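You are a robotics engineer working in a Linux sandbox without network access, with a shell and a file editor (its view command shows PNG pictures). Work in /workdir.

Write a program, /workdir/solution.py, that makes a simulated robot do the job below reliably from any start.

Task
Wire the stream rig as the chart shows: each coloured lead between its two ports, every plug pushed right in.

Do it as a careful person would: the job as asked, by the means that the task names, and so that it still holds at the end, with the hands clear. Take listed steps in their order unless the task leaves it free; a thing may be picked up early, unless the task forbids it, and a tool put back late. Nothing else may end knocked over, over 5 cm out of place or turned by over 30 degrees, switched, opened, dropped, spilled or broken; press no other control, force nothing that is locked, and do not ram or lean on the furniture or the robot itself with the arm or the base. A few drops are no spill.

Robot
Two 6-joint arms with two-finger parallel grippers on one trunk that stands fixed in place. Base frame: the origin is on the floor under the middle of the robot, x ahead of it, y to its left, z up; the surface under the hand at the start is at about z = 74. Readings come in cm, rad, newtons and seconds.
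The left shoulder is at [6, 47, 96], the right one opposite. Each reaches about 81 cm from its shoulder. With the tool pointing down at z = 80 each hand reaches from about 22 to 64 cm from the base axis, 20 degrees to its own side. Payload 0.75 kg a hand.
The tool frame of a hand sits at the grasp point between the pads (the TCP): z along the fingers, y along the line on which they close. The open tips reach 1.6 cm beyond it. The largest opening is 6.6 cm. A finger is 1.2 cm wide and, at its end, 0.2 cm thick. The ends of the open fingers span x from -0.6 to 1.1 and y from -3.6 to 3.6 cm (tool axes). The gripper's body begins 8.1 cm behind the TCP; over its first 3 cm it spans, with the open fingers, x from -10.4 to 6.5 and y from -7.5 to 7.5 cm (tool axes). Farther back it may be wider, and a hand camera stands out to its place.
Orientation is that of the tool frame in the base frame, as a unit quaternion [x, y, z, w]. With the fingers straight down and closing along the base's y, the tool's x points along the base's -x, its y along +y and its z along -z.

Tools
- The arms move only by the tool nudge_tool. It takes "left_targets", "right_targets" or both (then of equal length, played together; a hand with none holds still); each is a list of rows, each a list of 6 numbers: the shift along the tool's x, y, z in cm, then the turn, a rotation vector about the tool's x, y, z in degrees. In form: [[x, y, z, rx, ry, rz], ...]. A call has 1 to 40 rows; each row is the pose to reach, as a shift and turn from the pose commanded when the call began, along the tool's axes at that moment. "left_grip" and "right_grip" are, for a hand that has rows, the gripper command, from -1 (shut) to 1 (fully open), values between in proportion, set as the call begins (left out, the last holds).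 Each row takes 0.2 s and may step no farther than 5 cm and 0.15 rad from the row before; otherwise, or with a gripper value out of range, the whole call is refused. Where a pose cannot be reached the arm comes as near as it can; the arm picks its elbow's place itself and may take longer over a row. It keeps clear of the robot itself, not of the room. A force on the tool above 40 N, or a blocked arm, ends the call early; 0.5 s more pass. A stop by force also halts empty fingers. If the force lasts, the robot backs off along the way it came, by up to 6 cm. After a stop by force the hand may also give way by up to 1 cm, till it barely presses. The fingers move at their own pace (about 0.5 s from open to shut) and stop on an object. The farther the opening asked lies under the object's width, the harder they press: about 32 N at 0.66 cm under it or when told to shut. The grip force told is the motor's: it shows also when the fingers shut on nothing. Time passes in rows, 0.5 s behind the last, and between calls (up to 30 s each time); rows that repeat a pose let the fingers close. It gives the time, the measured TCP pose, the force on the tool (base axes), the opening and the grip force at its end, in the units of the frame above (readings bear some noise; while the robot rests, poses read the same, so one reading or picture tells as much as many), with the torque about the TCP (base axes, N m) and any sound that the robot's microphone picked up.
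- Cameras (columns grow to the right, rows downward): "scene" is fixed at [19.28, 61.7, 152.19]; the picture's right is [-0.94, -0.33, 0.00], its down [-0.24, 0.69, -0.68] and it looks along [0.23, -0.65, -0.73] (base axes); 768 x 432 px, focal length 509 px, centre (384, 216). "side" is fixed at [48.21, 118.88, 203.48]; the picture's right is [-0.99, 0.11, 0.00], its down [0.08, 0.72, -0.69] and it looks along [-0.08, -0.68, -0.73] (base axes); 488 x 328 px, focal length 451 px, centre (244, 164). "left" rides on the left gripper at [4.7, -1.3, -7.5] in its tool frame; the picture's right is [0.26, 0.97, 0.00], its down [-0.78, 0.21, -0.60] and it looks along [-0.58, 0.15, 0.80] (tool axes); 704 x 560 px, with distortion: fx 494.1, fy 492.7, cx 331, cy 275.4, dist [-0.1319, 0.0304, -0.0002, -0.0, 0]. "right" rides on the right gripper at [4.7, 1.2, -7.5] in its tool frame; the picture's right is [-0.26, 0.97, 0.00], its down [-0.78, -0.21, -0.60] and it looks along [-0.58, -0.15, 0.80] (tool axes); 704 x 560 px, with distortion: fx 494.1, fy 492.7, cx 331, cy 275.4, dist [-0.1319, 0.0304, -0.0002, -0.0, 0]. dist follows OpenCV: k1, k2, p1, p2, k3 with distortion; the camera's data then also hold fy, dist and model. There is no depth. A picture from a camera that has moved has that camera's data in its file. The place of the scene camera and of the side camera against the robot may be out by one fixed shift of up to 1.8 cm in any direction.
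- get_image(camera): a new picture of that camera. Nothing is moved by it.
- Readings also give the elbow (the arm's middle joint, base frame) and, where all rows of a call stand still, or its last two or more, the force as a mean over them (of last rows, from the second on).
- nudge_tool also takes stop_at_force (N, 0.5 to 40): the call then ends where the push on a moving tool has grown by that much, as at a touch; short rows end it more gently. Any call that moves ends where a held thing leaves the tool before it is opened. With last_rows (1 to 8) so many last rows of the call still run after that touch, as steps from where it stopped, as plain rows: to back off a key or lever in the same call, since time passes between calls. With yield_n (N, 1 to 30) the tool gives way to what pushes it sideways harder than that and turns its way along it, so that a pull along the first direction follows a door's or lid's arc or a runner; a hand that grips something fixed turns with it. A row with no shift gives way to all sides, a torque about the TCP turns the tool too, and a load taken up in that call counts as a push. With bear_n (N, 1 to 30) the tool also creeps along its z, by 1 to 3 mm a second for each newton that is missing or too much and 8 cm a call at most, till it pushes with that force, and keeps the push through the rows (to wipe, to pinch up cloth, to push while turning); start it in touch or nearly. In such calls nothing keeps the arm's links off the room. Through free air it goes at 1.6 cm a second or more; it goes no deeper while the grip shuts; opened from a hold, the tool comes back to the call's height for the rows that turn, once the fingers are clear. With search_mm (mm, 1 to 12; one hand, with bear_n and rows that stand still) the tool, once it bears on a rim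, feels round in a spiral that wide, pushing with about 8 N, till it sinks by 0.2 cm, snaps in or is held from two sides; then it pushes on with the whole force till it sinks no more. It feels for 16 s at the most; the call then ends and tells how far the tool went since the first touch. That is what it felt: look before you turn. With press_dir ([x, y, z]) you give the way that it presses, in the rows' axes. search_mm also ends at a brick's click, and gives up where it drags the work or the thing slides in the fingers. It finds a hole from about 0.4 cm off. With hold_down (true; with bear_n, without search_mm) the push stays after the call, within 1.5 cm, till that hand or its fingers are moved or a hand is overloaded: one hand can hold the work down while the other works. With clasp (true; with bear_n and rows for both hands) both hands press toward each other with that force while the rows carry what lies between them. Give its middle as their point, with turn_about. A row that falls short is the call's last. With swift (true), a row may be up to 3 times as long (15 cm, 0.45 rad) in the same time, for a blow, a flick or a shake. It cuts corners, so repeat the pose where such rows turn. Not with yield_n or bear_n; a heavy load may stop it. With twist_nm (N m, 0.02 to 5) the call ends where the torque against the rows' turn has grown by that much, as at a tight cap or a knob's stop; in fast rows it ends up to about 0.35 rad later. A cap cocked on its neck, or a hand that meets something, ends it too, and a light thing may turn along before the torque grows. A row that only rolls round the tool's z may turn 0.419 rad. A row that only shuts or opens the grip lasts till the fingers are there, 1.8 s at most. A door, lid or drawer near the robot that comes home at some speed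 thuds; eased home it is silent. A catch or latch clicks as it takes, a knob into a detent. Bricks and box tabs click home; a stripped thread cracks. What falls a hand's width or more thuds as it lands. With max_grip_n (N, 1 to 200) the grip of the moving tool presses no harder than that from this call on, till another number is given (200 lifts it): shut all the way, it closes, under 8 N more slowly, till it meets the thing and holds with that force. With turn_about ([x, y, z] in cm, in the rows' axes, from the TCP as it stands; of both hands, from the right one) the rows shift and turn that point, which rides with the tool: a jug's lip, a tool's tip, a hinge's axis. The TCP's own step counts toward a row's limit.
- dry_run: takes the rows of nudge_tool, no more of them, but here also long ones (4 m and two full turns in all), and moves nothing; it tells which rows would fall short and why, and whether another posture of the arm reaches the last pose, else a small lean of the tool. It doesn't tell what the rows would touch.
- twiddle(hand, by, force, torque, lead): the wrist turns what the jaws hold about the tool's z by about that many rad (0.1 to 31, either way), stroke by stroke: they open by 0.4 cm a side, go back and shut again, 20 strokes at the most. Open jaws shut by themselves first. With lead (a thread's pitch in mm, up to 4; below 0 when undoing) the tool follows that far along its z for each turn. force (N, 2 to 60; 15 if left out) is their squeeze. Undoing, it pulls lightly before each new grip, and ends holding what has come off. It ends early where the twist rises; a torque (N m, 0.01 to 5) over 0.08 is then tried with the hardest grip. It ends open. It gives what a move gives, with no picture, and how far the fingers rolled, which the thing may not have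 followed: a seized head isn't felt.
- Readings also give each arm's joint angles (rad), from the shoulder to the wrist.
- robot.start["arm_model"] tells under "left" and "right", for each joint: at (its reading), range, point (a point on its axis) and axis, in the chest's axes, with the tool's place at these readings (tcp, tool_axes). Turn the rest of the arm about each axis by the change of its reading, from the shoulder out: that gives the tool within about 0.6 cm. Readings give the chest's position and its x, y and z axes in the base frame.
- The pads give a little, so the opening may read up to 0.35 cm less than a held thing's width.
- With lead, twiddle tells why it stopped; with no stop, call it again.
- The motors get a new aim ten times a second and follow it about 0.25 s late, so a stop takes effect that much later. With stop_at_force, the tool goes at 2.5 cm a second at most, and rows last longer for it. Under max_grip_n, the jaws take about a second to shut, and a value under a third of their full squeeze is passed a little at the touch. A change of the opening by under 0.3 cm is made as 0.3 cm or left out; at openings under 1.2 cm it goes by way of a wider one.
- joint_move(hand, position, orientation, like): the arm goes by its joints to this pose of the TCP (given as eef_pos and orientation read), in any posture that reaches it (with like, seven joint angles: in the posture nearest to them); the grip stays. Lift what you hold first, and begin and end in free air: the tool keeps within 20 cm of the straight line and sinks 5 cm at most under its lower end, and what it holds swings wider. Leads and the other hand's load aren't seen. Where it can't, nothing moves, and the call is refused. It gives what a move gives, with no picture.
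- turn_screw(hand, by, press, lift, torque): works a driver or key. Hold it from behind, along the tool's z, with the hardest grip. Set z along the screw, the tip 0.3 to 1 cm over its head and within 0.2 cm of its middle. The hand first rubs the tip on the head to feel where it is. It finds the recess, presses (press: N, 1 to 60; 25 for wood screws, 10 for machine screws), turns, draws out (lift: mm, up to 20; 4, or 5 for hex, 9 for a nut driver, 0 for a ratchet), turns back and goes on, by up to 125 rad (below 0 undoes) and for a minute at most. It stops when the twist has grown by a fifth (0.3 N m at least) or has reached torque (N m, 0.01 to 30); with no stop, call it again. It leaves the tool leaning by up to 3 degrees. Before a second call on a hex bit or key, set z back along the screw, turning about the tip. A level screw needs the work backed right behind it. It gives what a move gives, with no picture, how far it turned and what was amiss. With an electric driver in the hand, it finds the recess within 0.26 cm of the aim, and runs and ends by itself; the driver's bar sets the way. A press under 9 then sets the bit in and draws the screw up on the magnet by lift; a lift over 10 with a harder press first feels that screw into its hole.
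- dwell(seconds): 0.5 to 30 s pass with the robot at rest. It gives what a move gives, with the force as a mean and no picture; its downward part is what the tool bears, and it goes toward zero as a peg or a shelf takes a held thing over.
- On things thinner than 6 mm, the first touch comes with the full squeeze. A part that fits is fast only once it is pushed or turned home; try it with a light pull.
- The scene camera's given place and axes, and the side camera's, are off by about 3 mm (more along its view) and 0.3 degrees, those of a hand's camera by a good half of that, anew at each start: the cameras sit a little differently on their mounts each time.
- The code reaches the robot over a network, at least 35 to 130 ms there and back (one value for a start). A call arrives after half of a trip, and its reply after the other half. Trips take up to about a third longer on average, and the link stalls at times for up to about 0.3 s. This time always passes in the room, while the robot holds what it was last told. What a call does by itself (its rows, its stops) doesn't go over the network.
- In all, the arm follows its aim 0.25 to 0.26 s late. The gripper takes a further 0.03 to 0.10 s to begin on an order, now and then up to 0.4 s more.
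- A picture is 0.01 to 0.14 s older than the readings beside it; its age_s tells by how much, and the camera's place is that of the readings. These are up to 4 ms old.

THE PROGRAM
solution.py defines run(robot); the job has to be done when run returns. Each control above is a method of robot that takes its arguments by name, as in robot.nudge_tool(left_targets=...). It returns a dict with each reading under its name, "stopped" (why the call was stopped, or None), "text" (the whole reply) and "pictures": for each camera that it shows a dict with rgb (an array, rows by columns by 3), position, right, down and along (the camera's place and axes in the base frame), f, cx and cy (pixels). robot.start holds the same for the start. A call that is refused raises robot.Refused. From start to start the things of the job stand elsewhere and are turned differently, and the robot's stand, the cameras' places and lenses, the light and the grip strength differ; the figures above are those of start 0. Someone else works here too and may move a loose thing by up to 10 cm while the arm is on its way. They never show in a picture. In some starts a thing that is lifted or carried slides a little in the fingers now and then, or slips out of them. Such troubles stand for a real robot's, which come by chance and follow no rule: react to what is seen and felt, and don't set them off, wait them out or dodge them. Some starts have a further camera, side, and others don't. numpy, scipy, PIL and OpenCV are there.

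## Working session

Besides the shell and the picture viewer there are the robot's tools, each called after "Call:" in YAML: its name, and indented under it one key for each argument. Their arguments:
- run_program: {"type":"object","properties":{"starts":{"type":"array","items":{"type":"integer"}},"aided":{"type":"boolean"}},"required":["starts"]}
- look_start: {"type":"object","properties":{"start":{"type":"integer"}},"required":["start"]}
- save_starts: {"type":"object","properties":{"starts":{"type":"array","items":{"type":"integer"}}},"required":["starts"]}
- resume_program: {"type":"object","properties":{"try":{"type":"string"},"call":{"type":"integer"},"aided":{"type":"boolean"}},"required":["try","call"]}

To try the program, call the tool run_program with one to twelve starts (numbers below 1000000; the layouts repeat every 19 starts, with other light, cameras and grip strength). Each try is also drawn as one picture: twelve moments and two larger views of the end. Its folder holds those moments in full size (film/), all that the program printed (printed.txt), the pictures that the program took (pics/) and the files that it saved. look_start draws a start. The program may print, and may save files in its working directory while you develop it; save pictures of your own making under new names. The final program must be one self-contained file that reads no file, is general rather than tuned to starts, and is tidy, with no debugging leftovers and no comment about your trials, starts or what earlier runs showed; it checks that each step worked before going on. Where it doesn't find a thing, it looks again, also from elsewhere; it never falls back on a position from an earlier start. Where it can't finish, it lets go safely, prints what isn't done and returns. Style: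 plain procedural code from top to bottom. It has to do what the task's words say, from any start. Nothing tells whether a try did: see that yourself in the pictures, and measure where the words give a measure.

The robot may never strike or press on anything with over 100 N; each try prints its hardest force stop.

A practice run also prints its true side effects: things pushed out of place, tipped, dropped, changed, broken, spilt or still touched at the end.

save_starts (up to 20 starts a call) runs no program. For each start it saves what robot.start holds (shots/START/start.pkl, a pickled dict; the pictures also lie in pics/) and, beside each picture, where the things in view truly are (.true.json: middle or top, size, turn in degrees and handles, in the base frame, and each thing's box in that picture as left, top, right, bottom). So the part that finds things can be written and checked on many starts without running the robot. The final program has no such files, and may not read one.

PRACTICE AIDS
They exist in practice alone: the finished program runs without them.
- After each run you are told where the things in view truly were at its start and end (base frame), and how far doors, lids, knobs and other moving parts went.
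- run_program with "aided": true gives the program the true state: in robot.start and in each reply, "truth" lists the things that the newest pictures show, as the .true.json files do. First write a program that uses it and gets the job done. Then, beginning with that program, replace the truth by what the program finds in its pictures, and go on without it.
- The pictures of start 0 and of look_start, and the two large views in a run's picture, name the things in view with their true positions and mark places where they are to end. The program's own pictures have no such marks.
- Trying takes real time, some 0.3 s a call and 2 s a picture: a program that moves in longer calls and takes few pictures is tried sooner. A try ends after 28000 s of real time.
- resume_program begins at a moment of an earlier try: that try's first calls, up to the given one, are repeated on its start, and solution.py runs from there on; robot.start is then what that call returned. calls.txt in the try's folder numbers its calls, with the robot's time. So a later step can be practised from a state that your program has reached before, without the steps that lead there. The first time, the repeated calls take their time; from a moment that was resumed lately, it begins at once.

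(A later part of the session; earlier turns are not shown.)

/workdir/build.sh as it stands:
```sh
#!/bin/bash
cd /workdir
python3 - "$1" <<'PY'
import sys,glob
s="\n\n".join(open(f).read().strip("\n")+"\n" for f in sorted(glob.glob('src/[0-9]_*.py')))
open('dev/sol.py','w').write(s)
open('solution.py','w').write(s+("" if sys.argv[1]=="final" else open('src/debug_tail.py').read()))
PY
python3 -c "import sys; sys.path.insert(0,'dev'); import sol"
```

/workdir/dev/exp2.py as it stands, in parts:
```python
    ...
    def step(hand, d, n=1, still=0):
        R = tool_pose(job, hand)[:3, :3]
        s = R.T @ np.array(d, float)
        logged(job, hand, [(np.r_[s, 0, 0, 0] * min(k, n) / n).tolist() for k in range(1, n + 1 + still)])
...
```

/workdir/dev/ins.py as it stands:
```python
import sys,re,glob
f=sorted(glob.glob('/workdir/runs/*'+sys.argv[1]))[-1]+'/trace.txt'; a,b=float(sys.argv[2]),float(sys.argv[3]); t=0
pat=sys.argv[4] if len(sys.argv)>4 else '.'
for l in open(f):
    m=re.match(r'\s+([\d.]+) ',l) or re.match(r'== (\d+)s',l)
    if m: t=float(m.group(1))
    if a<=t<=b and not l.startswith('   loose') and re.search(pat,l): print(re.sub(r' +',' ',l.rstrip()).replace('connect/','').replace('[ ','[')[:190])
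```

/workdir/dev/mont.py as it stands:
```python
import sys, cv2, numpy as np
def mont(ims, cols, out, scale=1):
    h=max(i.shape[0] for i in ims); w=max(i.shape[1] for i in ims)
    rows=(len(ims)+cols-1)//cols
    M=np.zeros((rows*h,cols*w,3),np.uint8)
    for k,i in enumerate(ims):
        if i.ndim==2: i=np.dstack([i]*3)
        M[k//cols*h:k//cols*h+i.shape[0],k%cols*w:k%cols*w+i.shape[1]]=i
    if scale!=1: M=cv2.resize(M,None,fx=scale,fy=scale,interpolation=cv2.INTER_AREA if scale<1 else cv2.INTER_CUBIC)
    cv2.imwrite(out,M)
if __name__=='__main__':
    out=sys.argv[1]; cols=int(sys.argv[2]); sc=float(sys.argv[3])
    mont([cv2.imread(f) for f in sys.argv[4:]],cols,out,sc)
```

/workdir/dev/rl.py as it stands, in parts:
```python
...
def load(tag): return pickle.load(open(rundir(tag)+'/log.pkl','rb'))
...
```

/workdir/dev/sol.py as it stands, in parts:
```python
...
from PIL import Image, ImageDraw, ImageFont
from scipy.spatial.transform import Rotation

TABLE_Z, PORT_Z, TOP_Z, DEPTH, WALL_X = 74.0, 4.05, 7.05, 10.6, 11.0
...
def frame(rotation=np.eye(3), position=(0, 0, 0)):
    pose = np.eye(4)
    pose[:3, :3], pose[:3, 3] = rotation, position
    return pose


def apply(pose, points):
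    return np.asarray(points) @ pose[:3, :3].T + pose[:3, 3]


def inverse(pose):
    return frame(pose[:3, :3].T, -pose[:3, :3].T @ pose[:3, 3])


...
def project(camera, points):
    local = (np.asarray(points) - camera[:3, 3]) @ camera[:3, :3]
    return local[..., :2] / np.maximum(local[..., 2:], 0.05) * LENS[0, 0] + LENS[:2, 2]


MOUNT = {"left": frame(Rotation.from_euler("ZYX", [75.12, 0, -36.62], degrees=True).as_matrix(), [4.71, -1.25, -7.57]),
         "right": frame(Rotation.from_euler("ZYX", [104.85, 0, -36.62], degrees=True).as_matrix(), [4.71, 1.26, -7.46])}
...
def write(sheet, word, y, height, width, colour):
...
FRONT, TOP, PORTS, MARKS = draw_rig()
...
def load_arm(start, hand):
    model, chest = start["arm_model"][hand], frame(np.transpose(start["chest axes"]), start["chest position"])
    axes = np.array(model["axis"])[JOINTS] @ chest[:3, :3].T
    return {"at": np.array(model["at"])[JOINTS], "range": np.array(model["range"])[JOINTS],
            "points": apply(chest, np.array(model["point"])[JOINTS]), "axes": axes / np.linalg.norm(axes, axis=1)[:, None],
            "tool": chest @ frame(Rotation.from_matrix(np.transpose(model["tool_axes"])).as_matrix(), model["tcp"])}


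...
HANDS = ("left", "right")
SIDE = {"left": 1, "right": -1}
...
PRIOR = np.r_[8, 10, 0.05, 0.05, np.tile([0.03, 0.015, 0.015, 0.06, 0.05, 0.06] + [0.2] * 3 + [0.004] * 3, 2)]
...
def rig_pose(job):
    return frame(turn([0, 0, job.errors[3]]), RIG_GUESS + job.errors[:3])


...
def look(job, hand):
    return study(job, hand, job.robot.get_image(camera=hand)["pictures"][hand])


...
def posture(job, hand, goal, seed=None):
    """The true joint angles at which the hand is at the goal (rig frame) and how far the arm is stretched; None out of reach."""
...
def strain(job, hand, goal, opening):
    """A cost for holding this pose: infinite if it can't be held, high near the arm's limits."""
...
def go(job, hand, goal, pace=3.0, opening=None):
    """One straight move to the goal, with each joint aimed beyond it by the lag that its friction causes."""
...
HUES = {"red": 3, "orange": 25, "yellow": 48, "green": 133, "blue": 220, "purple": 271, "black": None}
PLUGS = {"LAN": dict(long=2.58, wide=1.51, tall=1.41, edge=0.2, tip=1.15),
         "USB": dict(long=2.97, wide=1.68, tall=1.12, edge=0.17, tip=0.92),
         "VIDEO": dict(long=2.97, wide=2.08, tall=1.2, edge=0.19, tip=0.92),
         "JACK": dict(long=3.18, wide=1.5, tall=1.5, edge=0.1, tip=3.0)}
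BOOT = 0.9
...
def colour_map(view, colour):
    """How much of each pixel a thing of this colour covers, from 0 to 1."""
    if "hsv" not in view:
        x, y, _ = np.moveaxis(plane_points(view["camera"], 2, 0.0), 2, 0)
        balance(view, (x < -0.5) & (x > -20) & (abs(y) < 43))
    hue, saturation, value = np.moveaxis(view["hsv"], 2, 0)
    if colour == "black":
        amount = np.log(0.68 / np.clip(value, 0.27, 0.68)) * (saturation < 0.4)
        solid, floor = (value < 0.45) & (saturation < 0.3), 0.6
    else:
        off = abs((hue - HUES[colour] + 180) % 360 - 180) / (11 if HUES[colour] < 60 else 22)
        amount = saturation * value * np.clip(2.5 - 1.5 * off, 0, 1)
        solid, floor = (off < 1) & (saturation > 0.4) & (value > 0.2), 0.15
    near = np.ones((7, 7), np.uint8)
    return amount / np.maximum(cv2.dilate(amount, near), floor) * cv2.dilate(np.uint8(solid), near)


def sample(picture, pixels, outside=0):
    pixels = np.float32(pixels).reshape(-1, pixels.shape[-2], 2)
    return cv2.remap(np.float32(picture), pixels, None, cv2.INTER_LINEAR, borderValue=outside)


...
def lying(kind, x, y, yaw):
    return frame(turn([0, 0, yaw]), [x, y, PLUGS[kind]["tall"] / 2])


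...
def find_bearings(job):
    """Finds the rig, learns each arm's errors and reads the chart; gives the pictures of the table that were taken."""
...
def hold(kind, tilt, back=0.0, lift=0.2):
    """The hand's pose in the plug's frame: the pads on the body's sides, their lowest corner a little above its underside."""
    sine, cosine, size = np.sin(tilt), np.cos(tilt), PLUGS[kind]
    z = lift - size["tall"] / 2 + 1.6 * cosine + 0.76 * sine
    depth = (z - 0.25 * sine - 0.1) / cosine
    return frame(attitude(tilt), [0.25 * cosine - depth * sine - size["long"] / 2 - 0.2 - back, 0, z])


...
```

View /workdir/view/a.png

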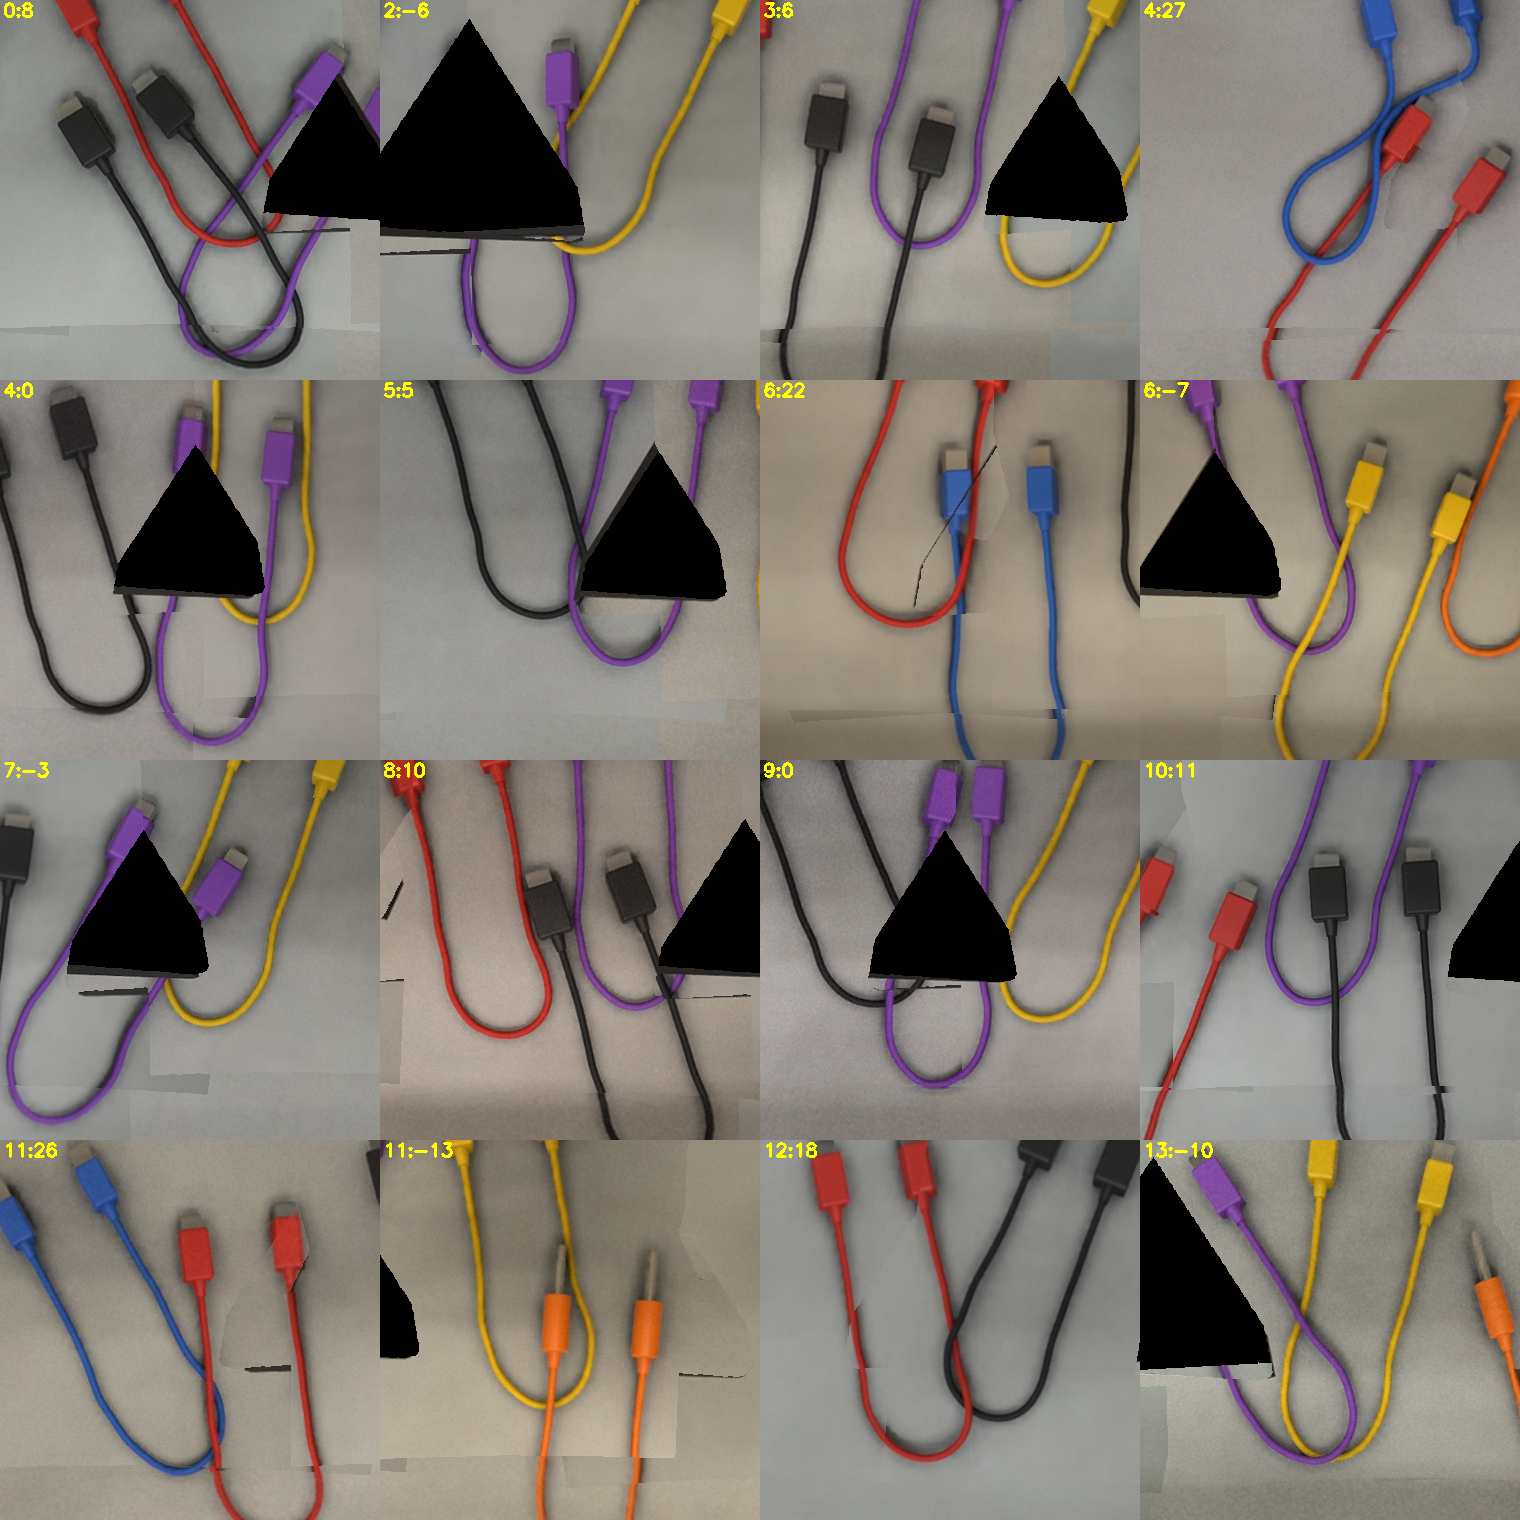

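```bash
cd /workdir; cat > dev/t_ov2.py <<'E'
import sys,pickle,time; sys.path.insert(0,'/workdir/dev')
from sol import *
np.set_printoptions(precision=2,suppress=True,linewidth=200)
jobs=pickle.load(open('/workdir/dev/jobs.pkl','rb'))
def perch(hand,x=-11.3,y=19.5,z=46):
    s=SIDE[hand]; return frame(np.array([[-s,0,0],[0,s,0],[0,0,-1.]]),[x,s*y,z])@inverse(MOUNT[hand])
for s in (2,6,17,1):
    job=jobs[s]; print(s,rig_pose(job)[:3,3])
    for h in HANDS:
        g=perch(h); a,st=posture(job,h,g); print(h,g[:3,3],st,a)
job=jobs[17]; job.errors[:]=0
for X in (54,49):
  job.errors[0]=X-52
  print('rig x',X)
  for kind in ('USB',):
    for name,pose in [('port',lambda y:frame(position=[0,y,PORT_Z]))]+[(f'x{x}',lambda y,x=x:lying(kind,x,y,0)) for x in (-2,-6,-10,-14)]:
        out=[]
        for y in (9,6,3,0,-3,-6,-9,-12,-15):
            c=[(strain(job,'left',pose(y)@hold(kind,np.radians(t)),2)+3*abs(np.radians(t-17)),t) for t in (10,15,20,25,30,35,40,45,50)]
            b=min(c); out.append(f"{y}:{b[0]:.1f}@{b[1]}")
        print(name,' '.join(out))
E
python3 dev/t_ov2.py; python3 dev/ins.py 015_start17 304 345 'push_in|held' | cut -c1-200 | head -40
```

```text
2 [54.03 -8.03 74.  ]
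left [-11.3   18.9   37.02] 53.54842854060088 [0.59 0.27 1.17 0.53 1.33 1.89]
right [-11.31 -18.96  37.1 ] 49.25356642675016 [0.21 0.08 1.44 0.63 1.5  1.49]
6 [48.96  6.6  74.  ]
left [-11.3   18.9   37.02] 45.603370710550706 [ 0.29 -0.08  1.63  0.62  1.43  1.55]
right [-11.31 -18.96  37.1 ] 49.715110442596 [0.63 0.1  1.41 0.53 1.26 1.88]
17 [53.92  1.86 74.  ]
left [-11.3   18.9   37.02] 50.22457681397547 [0.37 0.12 1.38 0.6  1.41 1.65]
right [-11.31 -18.96  37.1 ] 51.22316148924263 [0.46 0.16 1.32 0.58 1.37 1.74]
1 [48.63 -8.11 74.  ]
left [-11.3   18.9   37.02] 50.40475513906176 [0.66 0.13 1.37 0.52 1.26 1.9 ]
right [-11.31 -18.96  37.1 ] 44.83803778253702 [ 0.25 -0.12  1.67  0.62  1.44  1.53]
rig x 54
port 9:0.1@15 6:0.3@20 3:0.8@30 0:1.5@45 -3:3.2@50 -6:inf@10 -9:inf@10 -12:inf@10 -15:inf@10
x-2 9:0.1@15 6:0.2@20 3:0.5@25 0:1.2@40 -3:2.5@50 -6:inf@10 -9:inf@10 -12:inf@10 -15:inf@10
x-6 9:0.1@15 6:0.1@15 3:0.1@15 0:0.5@25 -3:1.4@40 -6:inf@10 -9:inf@10 -12:inf@10 -15:inf@10
x-10 9:0.1@15 6:0.1@15 3:0.1@15 0:0.1@15 -3:0.7@30 -6:2.0@45 -9:inf@10 -12:inf@10 -15:inf@10
x-14 9:0.1@15 6:0.1@15 3:0.1@15 0:0.1@15 -3:0.2@20 -6:1.1@35 -9:inf@10 -12:inf@10 -15:inf@10
rig x 49
port 9:0.1@15 6:0.1@15 3:0.2@20 0:0.7@30 -3:1.5@45 -6:3.6@50 -9:inf@10 -12:inf@10 -15:inf@10
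x-2 9:0.1@15 6:0.1@15 3:0.1@15 0:0.4@25 -3:1.2@35 -6:inf@10 -9:inf@10 -12:inf@10 -15:inf@10
x-6 9:0.1@15 6:0.1@15 3:0.1@15 0:0.1@15 -3:0.5@25 -6:1.8@40 -9:inf@10 -12:inf@10 -15:inf@10
x-10 9:0.1@15 6:0.1@15 3:0.1@15 0:0.1@15 -3:0.1@15 -6:0.9@30 -9:inf@10 -12:inf@10 -15:inf@10
x-14 9:0.1@15 6:0.1@15 3:0.1@15 0:0.1@15 -3:0.1@15 -6:0.3@20 -9:2.1@40 -12:inf@10 -15:inf@10
 323.7 l push_in/go [-7.26 -5.29 12.91] [0. -0. 40.] F [8. -14. -3.] w 1.57 | tip [-4.05 -5.28 11.57] [0.2 -0.1 -0.1]
 325.5 l push_in/go [-6.53 -4.92 6.35] [-0. 0. 40.] F [-6. 8. 3.] w 1.57 | tip [-3.33 -4.94 4.99] [-0.5 0.3 0.1]
 326.8 l push_in/go [-4.67 -5.13 5.76] [0. -0. 41.] F [-7. 12. 2.] w 1.57 | tip [-1.46 -5.13 4.43] [0.2 -0.3 -0.3]
 pic 45 l push_in/see_held/look marks 8 True [0.04 -0.01 0.02]
 held at [-2.37 -5.09 4.47] ypr [0.1 0.4 -0.4] match 1.00 seen 0.56 shift [-0.09 0.03 0.01] [-0.1 0.8 -0.1]
 328.3 l push_in/go [-4.36 -4.94 5.3 ] [0. 0. 41.] F [-6. 11. 3.] w 1.57 | tip [-1.23 -4.9 3.98] [0.1 0.3 -0.1]
 329.4 l push_in/go [-3.75 -4.79 5.46] [0. 0. 41.] F [-7. 12. 3.] w 1.57 | tip [-0.62 -4.75 4.16] [0.1 -0. -0. ]
 330.5 l push_in/go [-3.28 -4.95 5.3 ] [-0. -0. 41.] F [-3. 5. 2.] w 1.57 | tip [-0.15 -4.94 4. ] [-0.4 -0.1 -0.1]
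 331.9 l push_in/press [-3.15 -4.99 5.27] [-0. 0. 41.] F [-12. 13. 2.] w 1.57 | tip [-0.02 -4.97 3.96] [-0.2 0. -0. ]
 pic 46 l push_in/see_held/look marks 5 True [0.03 -0. 0.04]
 held at [-0.93 -4.96 4.01] ypr [-0.2 0.2 0. ] match 1.00 seen 0.56 shift [-0.04 -0. 0.01] [-0. 0.3 -0.1]
 333.3 l push_in/go [-3.16 -5.02 5.26] [0. 0. 41.] F [-0. -2. 2.] w 1.57 | tip [-0.06 -4.98 3.96] [0.1 0.3 0.2]
 334.3 l push_in/go [-4.46 -4.96 4.58] [0. 0. 41.] F [8. -14. -4.] w 1.57 | tip [-1.37 -4.93 3.27] [-0.1 0.4 0.3]
 335.3 l push_in/go [-6.3 -5.15 6.27] [0. 0. 41.] F [9. -13. -4.] w 1.57 | tip [-3.2 -5.11 4.99] [0.1 -0.1 -0. ]
 336.7 l push_in/go [-4.59 -4.95 5.94] [-0. -0. 41.] F [-6. 10. 2.] w 1.57 | tip [-1.49 -4.95 4.67] [-0.3 -0.1 -0.5]
 pic 47 l push_in/see_held/look marks 7 True [0.04 -0.01 0.04]
 held at [-2.34 -4.91 4.68] ypr [-0.2 -0.2 -0.4] match 1.00 seen 0.56 shift [0. -0. -0.] [0. -0. -0.]
 338.4 l push_in/go [-4.11 -4.97 5.49] [-0. 0. 41.] F [-7. 12. 2.] w 1.57 | tip [-1.01 -4.95 4.2 ] [-0.1 -0. -0.1]
 339.4 l push_in/go [-3.6 -4.72 5.25] [0. 0. 41.] F [-7. 11. 3.] w 1.57 | tip [-0.49 -4.67 3.96] [0.2 0.1 0.2]
 340.3 l push_in/go [-3.4 -5.05 5.33] [0. 0. 41.] F [-8. 12. 2.] w 1.57 | tip [-0.3 -5.02 4.05] [-0. -0.1 0.1]
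 341.9 l push_in/press [-3.04 -4.88 5.32] [-0. 0. 41.] F [-8. 8. 4.] w 1.57 | tip [0.06 -4.88 4.02] [-0.4 0.2 -0. ]
 pic 48 l push_in/see_held/look marks 5 True [0.03 0.02 0.01]
 held at [-0.81 -4.84 4.04] ypr [-0.4 0.2 -0. ] match 1.00 seen 0.56 shift [0. 0. -0.01] [0. 0. -0.]
 343.3 l push_in/go [-3.01 -4.9 5.27] [-0. -0. 41.] F [3. -8. 5.] w 1.57 | tip [0.09 -4.88 3.97] [-0.2 0.1 -0.4]
 344.3 l push_in/go [-4.28 -4.74 4.68] [-1. 0. 40.] F [9. -14. -5.] w 1.57 | tip [-1.19 -4.73 3.34] [-0.6 0.8 0. ]
```

```bash
cd /workdir; mkdir -p old; cp -r src old/src_v1; cat > src/4_table.py <<'E'
CELL = 0.2
TABLE = np.dstack([*np.meshgrid(np.arange(-32, 0, CELL), np.arange(-50, 50, CELL), indexing="ij"), np.full((160, 500), 0.45)])


def seat(port, out=0.0):
    return frame(position=[-out, PORTS[port]["y"], PORT_Z])


def along(plug, distance):
    return apply(plug["pose"], [distance, 0, 0])


def middle(plug):
    return along(plug, -PLUGS[plug["kind"]]["long"] / 2)


def tail(plug):
    return along(plug, -PLUGS[plug["kind"]]["long"] - BOOT)


def cell_of(points):
    cells = np.int32(np.round((np.asarray(points)[..., :2] - TABLE[0, 0, :2]) / CELL))
    return tuple(np.moveaxis(np.clip(cells, 0, np.array(TABLE.shape[:2]) - 1), -1, 0))


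def map_table(views, colours):
    """For each colour, how much of each cell of the table it covers; and which cells were in sight."""
    covers, seen = dict.fromkeys(colours, 0), False
    for view in views:
        pixels = project(view["camera"], TABLE)
        clear = sample(view["clear"], pixels) > 0.99
        covers = {colour: np.maximum(covers[colour], sample(colour_map(view, colour), pixels) * clear) for colour in colours}
        seen = seen | clear
    return covers, seen


def trace(toll, start, end):
    """The cheapest way over the table's cells from one point to another, smoothed."""
    index = np.arange(toll.size).reshape(toll.shape)
    steps = [(index[:-1], index[1:], 1), (index[:, :-1], index[:, 1:], 1),
             (index[:-1, :-1], index[1:, 1:], 1.41), (index[:-1, 1:], index[1:, :-1], 1.41)]
    first, second = (np.concatenate([step[k].ravel() for step in steps]) for k in (0, 1))
    weights = np.concatenate([np.full(step[0].size, step[2]) for step in steps]) * (toll.flat[first] + toll.flat[second])
    graph = csr_matrix((weights, (first, second)), (toll.size,) * 2)
    _, before = dijkstra(graph, False, index[cell_of(end)], return_predecessors=True)
    way = [index[cell_of(start)]]
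    while before[way[-1]] >= 0:
        way.append(before[way[-1]])
    return gaussian_filter1d(TABLE.reshape(-1, 3)[way, :2], 1.5, axis=0, mode="nearest")


def follow_cable(covers, seen, colour, plugs):
    """The lead's course from the rig's face through both plugs and back, with how surely it is uppermost at each point."""
    own, anything = covers[colour], np.max(list(covers.values()), 0)
    toll = np.where(seen, 1 + 14 * (1 - cv2.blur(own, (2, 2), anchor=(0, 0))) ** 2 + 45 * (1 - anything) ** 2, 6)
    cable = trace(toll, tail(plugs[0]), tail(plugs[1]))
    shown = minimum_filter1d(np.where(seen, own, 0.5)[cell_of(cable)], 5)
    ends = [np.array([(1, middle(plug)[1]), middle(plug)[:2]]) for plug in plugs]
    return np.vstack([ends[0], cable, ends[1][::-1]]), np.r_[2, 1, shown, 1, 2]


def crossings(first, second):
    """The places where two courses cross: for each, its sense of twist and whether the first lies on top."""
    (a, a_shown), (b, b_shown) = first, second
    a_step, b_step, between = np.diff(a, axis=0)[:, None], np.diff(b, axis=0)[None], b[None, :-1] - a[:-1, None]

    def cross(u, v):
        return u[..., 0] * v[..., 1] - u[..., 1] * v[..., 0]
    area = cross(a_step, b_step) + 1e-12
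    s, t = cross(between, b_step) / area, cross(between, a_step) / area
    found = []
    for i, j in zip(*np.nonzero((s >= 0) & (s < 1) & (t >= 0) & (t < 1))):
        on_top = a_shown[i:i + 2].sum() > b_shown[j:j + 2].sum()
        found.append((int(np.sign(area[i, j])) * (-1 if on_top else 1), on_top, a[i] + s[i, j] * a_step[i, 0], max(a_shown[i:i + 2].max(), b_shown[j:j + 2].max()) < 2))
    return found
E
mv src/4_job.py src/6_job.py
python3 - <<'E'
import re
p='/workdir/src/1_core.py'; s=open(p).read()
s=s.replace("from scipy.spatial.transform import Rotation","from scipy.ndimage import gaussian_filter1d, minimum_filter1d\nfrom scipy.sparse import csr_matrix\nfrom scipy.sparse.csgraph import dijkstra\nfrom scipy.spatial.transform import Rotation")
open(p,'w').write(s)
p='/workdir/src/3_plug.py'; s=open(p).read()
s=s.replace('''    if "hsv" not in view:
        x, y, _''','''    if colour in view:
        return view[colour]
    if "hsv" not in view:
        x, y, _''')
s=s.replace('''    return amount / np.maximum(cv2.dilate(amount, near), floor) * cv2.dilate(np.uint8(solid), near)''','''    view[colour] = amount / np.maximum(cv2.dilate(amount, near), floor) * cv2.dilate(np.uint8(solid), near)
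    return view[colour]''')
open(p,'w').write(s)
E
cat > dev/exp3.py <<'E'

def perch(hand):
    side = SIDE[hand]
    return frame(np.diag([-side, side, -1.0]), [-11.3, 19.5 * side, 46]) @ inverse(MOUNT[hand])


def run(robot):
    job = SimpleNamespace(robot=robot, reading=robot.start, arms={hand: load_arm(robot.start, hand) for hand in HANDS},
                          lag={hand: np.zeros(6) for hand in HANDS}, errors=np.zeros(28), doubt=np.diag(PRIOR ** 2), sightings=[],
                          wiring=None, done=set(), loose=[], held=None, failures=dict.fromkeys(HUES, 0), surveys=0,
                          last_seen={}, last_y=0.0)
    find_bearings(job)
    for hand in HANDS[::-1]:
        go(job, hand, perch(hand), 4.0)
    for hand in HANDS:
        look(job, hand)
E
./build.sh dbg; (cat dev/sol.py dev/exp3.py src/debug_tail.py) > solution.py
```

```text
(no output)
```

Call:
run_program:
  starts: [0,2,4,9]

```text
start 0: the program ran to its end; ended at 33 s after 22 calls; force stops 0; side effects: none; picture: runs/018_start0/film.png
truly, at the start (base frame, cm): blue lead middle [37.8, 27.3, 74.3]; blue plug middle [48.5, 27.7, 74.7], turned -102.0 degrees; blue plug middle [47.5, 22.6, 74.7], turned -102.0 degrees; red lead middle [40.6, 9.5, 74.4]; red plug middle [48.3, 16.6, 74.5], turned -61.0 degrees; red plug middle [50.5, 11.9, 74.5], turned -60.0 degrees; black lead middle [33.3, 8.4, 74.6]; black plug middle [40.7, 15.9, 74.6], turned -58.0 degrees; black plug middle [42.4, 11.4, 74.7], turned -51.0 degrees; purple lead middle [34.3, 6.1, 74.5]; purple plug middle [43.9, 2.6, 74.6], turned -126.0 degrees; purple plug middle [41.9, -1.0, 74.6], turned -119.0 degrees; yellow lead middle [39.6, -10.2, 74.3]; yellow plug middle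 [49.6, -7.0, 74.7], turned -87.0 degrees; yellow plug middle [49.9, -12.1, 74.7], turned -87.0 degrees; orange lead middle [36.6, -17.0, 74.3]
truly, at the end (base frame, cm): blue lead middle [37.8, 27.3, 74.3]; blue plug middle [48.5, 27.7, 74.7], turned -102.0 degrees; blue plug middle [47.5, 22.6, 74.7], turned -102.0 degrees; red lead middle [40.6, 9.5, 74.4]; red plug middle [48.3, 16.6, 74.5], turned -61.0 degrees; red plug middle [50.5, 11.9, 74.5], turned -60.0 degrees; black lead middle [33.3, 8.4, 74.6]; black plug middle [40.7, 15.9, 74.6], turned -58.0 degrees; black plug middle [42.4, 11.4, 74.7], turned -51.0 degrees; purple lead middle [34.3, 6.1, 74.5]; purple plug middle [43.9, 2.6, 74.6], turned -126.0 degrees; purple plug middle [41.9, -1.0, 74.6], turned -119.0 degrees; yellow lead middle [39.6, -10.2, 74.3]; yellow plug middle [49.6, -7.0, 74.7], turned -87.0 degrees; yellow plug middle [49.9, -12.1, 74.7], turned -87.0 degrees; orange lead middle [36.6, -17.0, 74.3]
real 30s cpu 7s pics 12 rss 349

start 2: the program ran to its end; ended at 34 s after 22 calls; force stops 0; side effects: none; picture: runs/018_start2/film.png
truly, at the start (base frame, cm): blue lead middle [34.5, 26.9, 74.3]; blue plug middle [45.0, 28.6, 74.7], turned -95.0 degrees; blue plug middle [44.6, 23.4, 74.7], turned -95.0 degrees; red lead middle [39.9, 16.7, 74.3]; red plug middle [50.3, 16.5, 74.5], turned -106.0 degrees; red plug middle [48.9, 11.5, 74.5], turned -106.0 degrees; black lead middle [39.3, 3.1, 74.3]; black plug middle [49.5, 3.5, 74.6], turned -103.0 degrees; black plug middle [48.4, -1.6, 74.6], turned -103.0 degrees; purple lead middle [33.9, -11.0, 74.3]; purple plug middle [44.1, -8.0, 74.5], turned -84.0 degrees; purple plug middle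 [43.9, -13.6, 74.8], turned -90.0 degrees; yellow lead middle [40.5, -16.6, 74.4]; yellow plug middle [50.7, -18.8, 74.7], turned -117.0 degrees; yellow plug middle [48.4, -23.5, 74.7], turned -117.0 degrees; orange lead middle [35.6, -32.0, 74.3]
truly, at the end (base frame, cm): blue lead middle [34.5, 26.9, 74.3]; blue plug middle [45.0, 28.6, 74.7], turned -95.0 degrees; blue plug middle [44.6, 23.4, 74.7], turned -95.0 degrees; red lead middle [39.9, 16.7, 74.3]; red plug middle [50.3, 16.5, 74.5], turned -106.0 degrees; red plug middle [48.9, 11.5, 74.5], turned -106.0 degrees; black lead middle [39.3, 3.1, 74.3]; black plug middle [49.5, 3.5, 74.6], turned -103.0 degrees; black plug middle [48.4, -1.6, 74.6], turned -103.0 degrees; purple lead middle [33.9, -11.0, 74.3]; purple plug middle [44.1, -8.0, 74.5], turned -84.0 degrees; purple plug middle [43.9, -13.6, 74.8], turned -90.0 degrees; yellow lead middle [40.5, -16.6, 74.4]; yellow plug middle [50.7, -18.8, 74.7], turned -117.0 degrees; yellow plug middle [48.4, -23.5, 74.7], turned -117.0 degrees; orange lead middle [35.6, -32.0, 74.3]
real 32s cpu 7s pics 12 rss 348

start 4: the program ran to its end; ended at 35 s after 22 calls; force stops 0; side effects: none; picture: runs/018_start4/film.png
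truly, at the start (base frame, cm): blue lead middle [39.7, 26.7, 74.5]; blue plug middle [47.6, 26.3, 74.7], turned -75.0 degrees; blue plug middle [48.9, 21.3, 74.7], turned -76.0 degrees; red lead middle [31.1, 28.1, 74.3]; red plug middle [40.9, 24.6, 74.5], turned -125.0 degrees; red plug middle [37.9, 20.3, 74.5], turned -125.0 degrees; black lead middle [35.6, 8.4, 74.3]; black plug middle [44.3, 13.8, 74.6], turned -73.0 degrees; black plug middle [45.8, 8.8, 74.6], turned -73.0 degrees; purple lead middle [34.4, 0.5, 74.4]; purple plug middle [44.8, 2.0, 74.5], turned -95.0 degrees; purple plug middle [44.1, -3.2, 74.6], turned -96.0 degrees; yellow lead middle [41.4, -2.0, 74.3]; yellow plug middle [51.6, 0.4, 74.7], turned -91.0 degrees; yellow plug middle [51.5, -4.8, 74.7], turned -91.0 degrees; orange lead middle [39.2, -19.0, 74.3]
truly, at the end (base frame, cm): blue lead middle [39.7, 26.7, 74.5]; blue plug middle [47.6, 26.3, 74.7], turned -75.0 degrees; blue plug middle [48.9, 21.3, 74.7], turned -76.0 degrees; red lead middle [31.1, 28.1, 74.3]; red plug middle [40.9, 24.6, 74.5], turned -125.0 degrees; red plug middle [37.9, 20.3, 74.5], turned -125.0 degrees; black lead middle [35.6, 8.4, 74.3]; black plug middle [44.3, 13.8, 74.6], turned -73.0 degrees; black plug middle [45.8, 8.8, 74.6], turned -73.0 degrees; purple lead middle [34.4, 0.5, 74.4]; purple plug middle [44.8, 2.0, 74.5], turned -95.0 degrees; purple plug middle [44.1, -3.2, 74.6], turned -96.0 degrees; yellow lead middle [41.4, -2.0, 74.3]; yellow plug middle [51.6, 0.4, 74.7], turned -91.0 degrees; yellow plug middle [51.5, -4.8, 74.7], turned -91.0 degrees; orange lead middle [39.2, -19.0, 74.3]
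real 32s cpu 7s pics 12 rss 349

start 9: the program ran to its end; ended at 33 s after 22 calls; force stops 0; side effects: none; picture: runs/018_start9/film.png
truly, at the start (base frame, cm): blue lead middle [33.6, 20.3, 74.3]; blue plug middle [41.9, 27.1, 74.7], turned -65.0 degrees; blue plug middle [44.1, 22.4, 74.7], turned -65.0 degrees; red lead middle [32.9, 10.1, 74.3]; red plug middle [41.2, 16.2, 74.5], turned -68.0 degrees; red plug middle [43.1, 11.4, 74.5], turned -68.0 degrees; black lead middle [35.6, -2.1, 74.3]; black plug middle [43.8, 4.0, 74.6], turned -67.0 degrees; black plug middle [45.7, -0.8, 74.6], turned -71.0 degrees; purple lead middle [31.5, -7.6, 74.4]; purple plug middle [41.4, -7.5, 74.6], turned -103.0 degrees; purple plug middle [41.6, -10.3, 74.5], turned -95.0 degrees; yellow lead middle [35.1, -15.0, 74.3]; yellow plug middle [45.5, -16.8, 74.7], turned -113.0 degrees; yellow plug middle [43.1, -21.4, 74.7], turned -114.0 degrees; orange lead middle [27.6, -34.9, 74.3]
truly, at the end (base frame, cm): blue lead middle [33.6, 20.3, 74.3]; blue plug middle [41.9, 27.1, 74.7], turned -65.0 degrees; blue plug middle [44.1, 22.4, 74.7], turned -65.0 degrees; red lead middle [32.9, 10.1, 74.3]; red plug middle [41.2, 16.2, 74.5], turned -68.0 degrees; red plug middle [43.1, 11.4, 74.5], turned -68.0 degrees; black lead middle [35.6, -2.1, 74.3]; black plug middle [43.8, 4.0, 74.6], turned -67.0 degrees; black plug middle [45.7, -0.8, 74.6], turned -71.0 degrees; purple lead middle [31.5, -7.6, 74.4]; purple plug middle [41.4, -7.5, 74.6], turned -103.0 degrees; purple plug middle [41.6, -10.3, 74.5], turned -95.0 degrees; yellow lead middle [35.1, -15.0, 74.3]; yellow plug middle [45.5, -16.8, 74.7], turned -113.0 degrees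; yellow plug middle [43.1, -21.4, 74.7], turned -114.0 degrees; orange lead middle [27.6, -34.9, 74.3]
real 30s cpu 7s pics 12 rss 348
```

```bash
cd /workdir; tail -n 3 runs/018_start0/trace.txt | cut -c1-150; python3 dev/rl.py 018_start0 2 0.95 - 10 11
```

```text
   pic 10 l look marks 47 True [-0.2   0.02 -0.07]
   pic 11 r look marks 53 True [0.07 0.03 0.05]
rig [53.19  1.95 73.97] -0.0018501916984294143 [ 1.19  1.95 -0.03 -0.   -0.   -0.    0.01  0.01  0.01 -0.03 -0.06  0.15 -0.02 -0.   -0.   -0.    0.   
```

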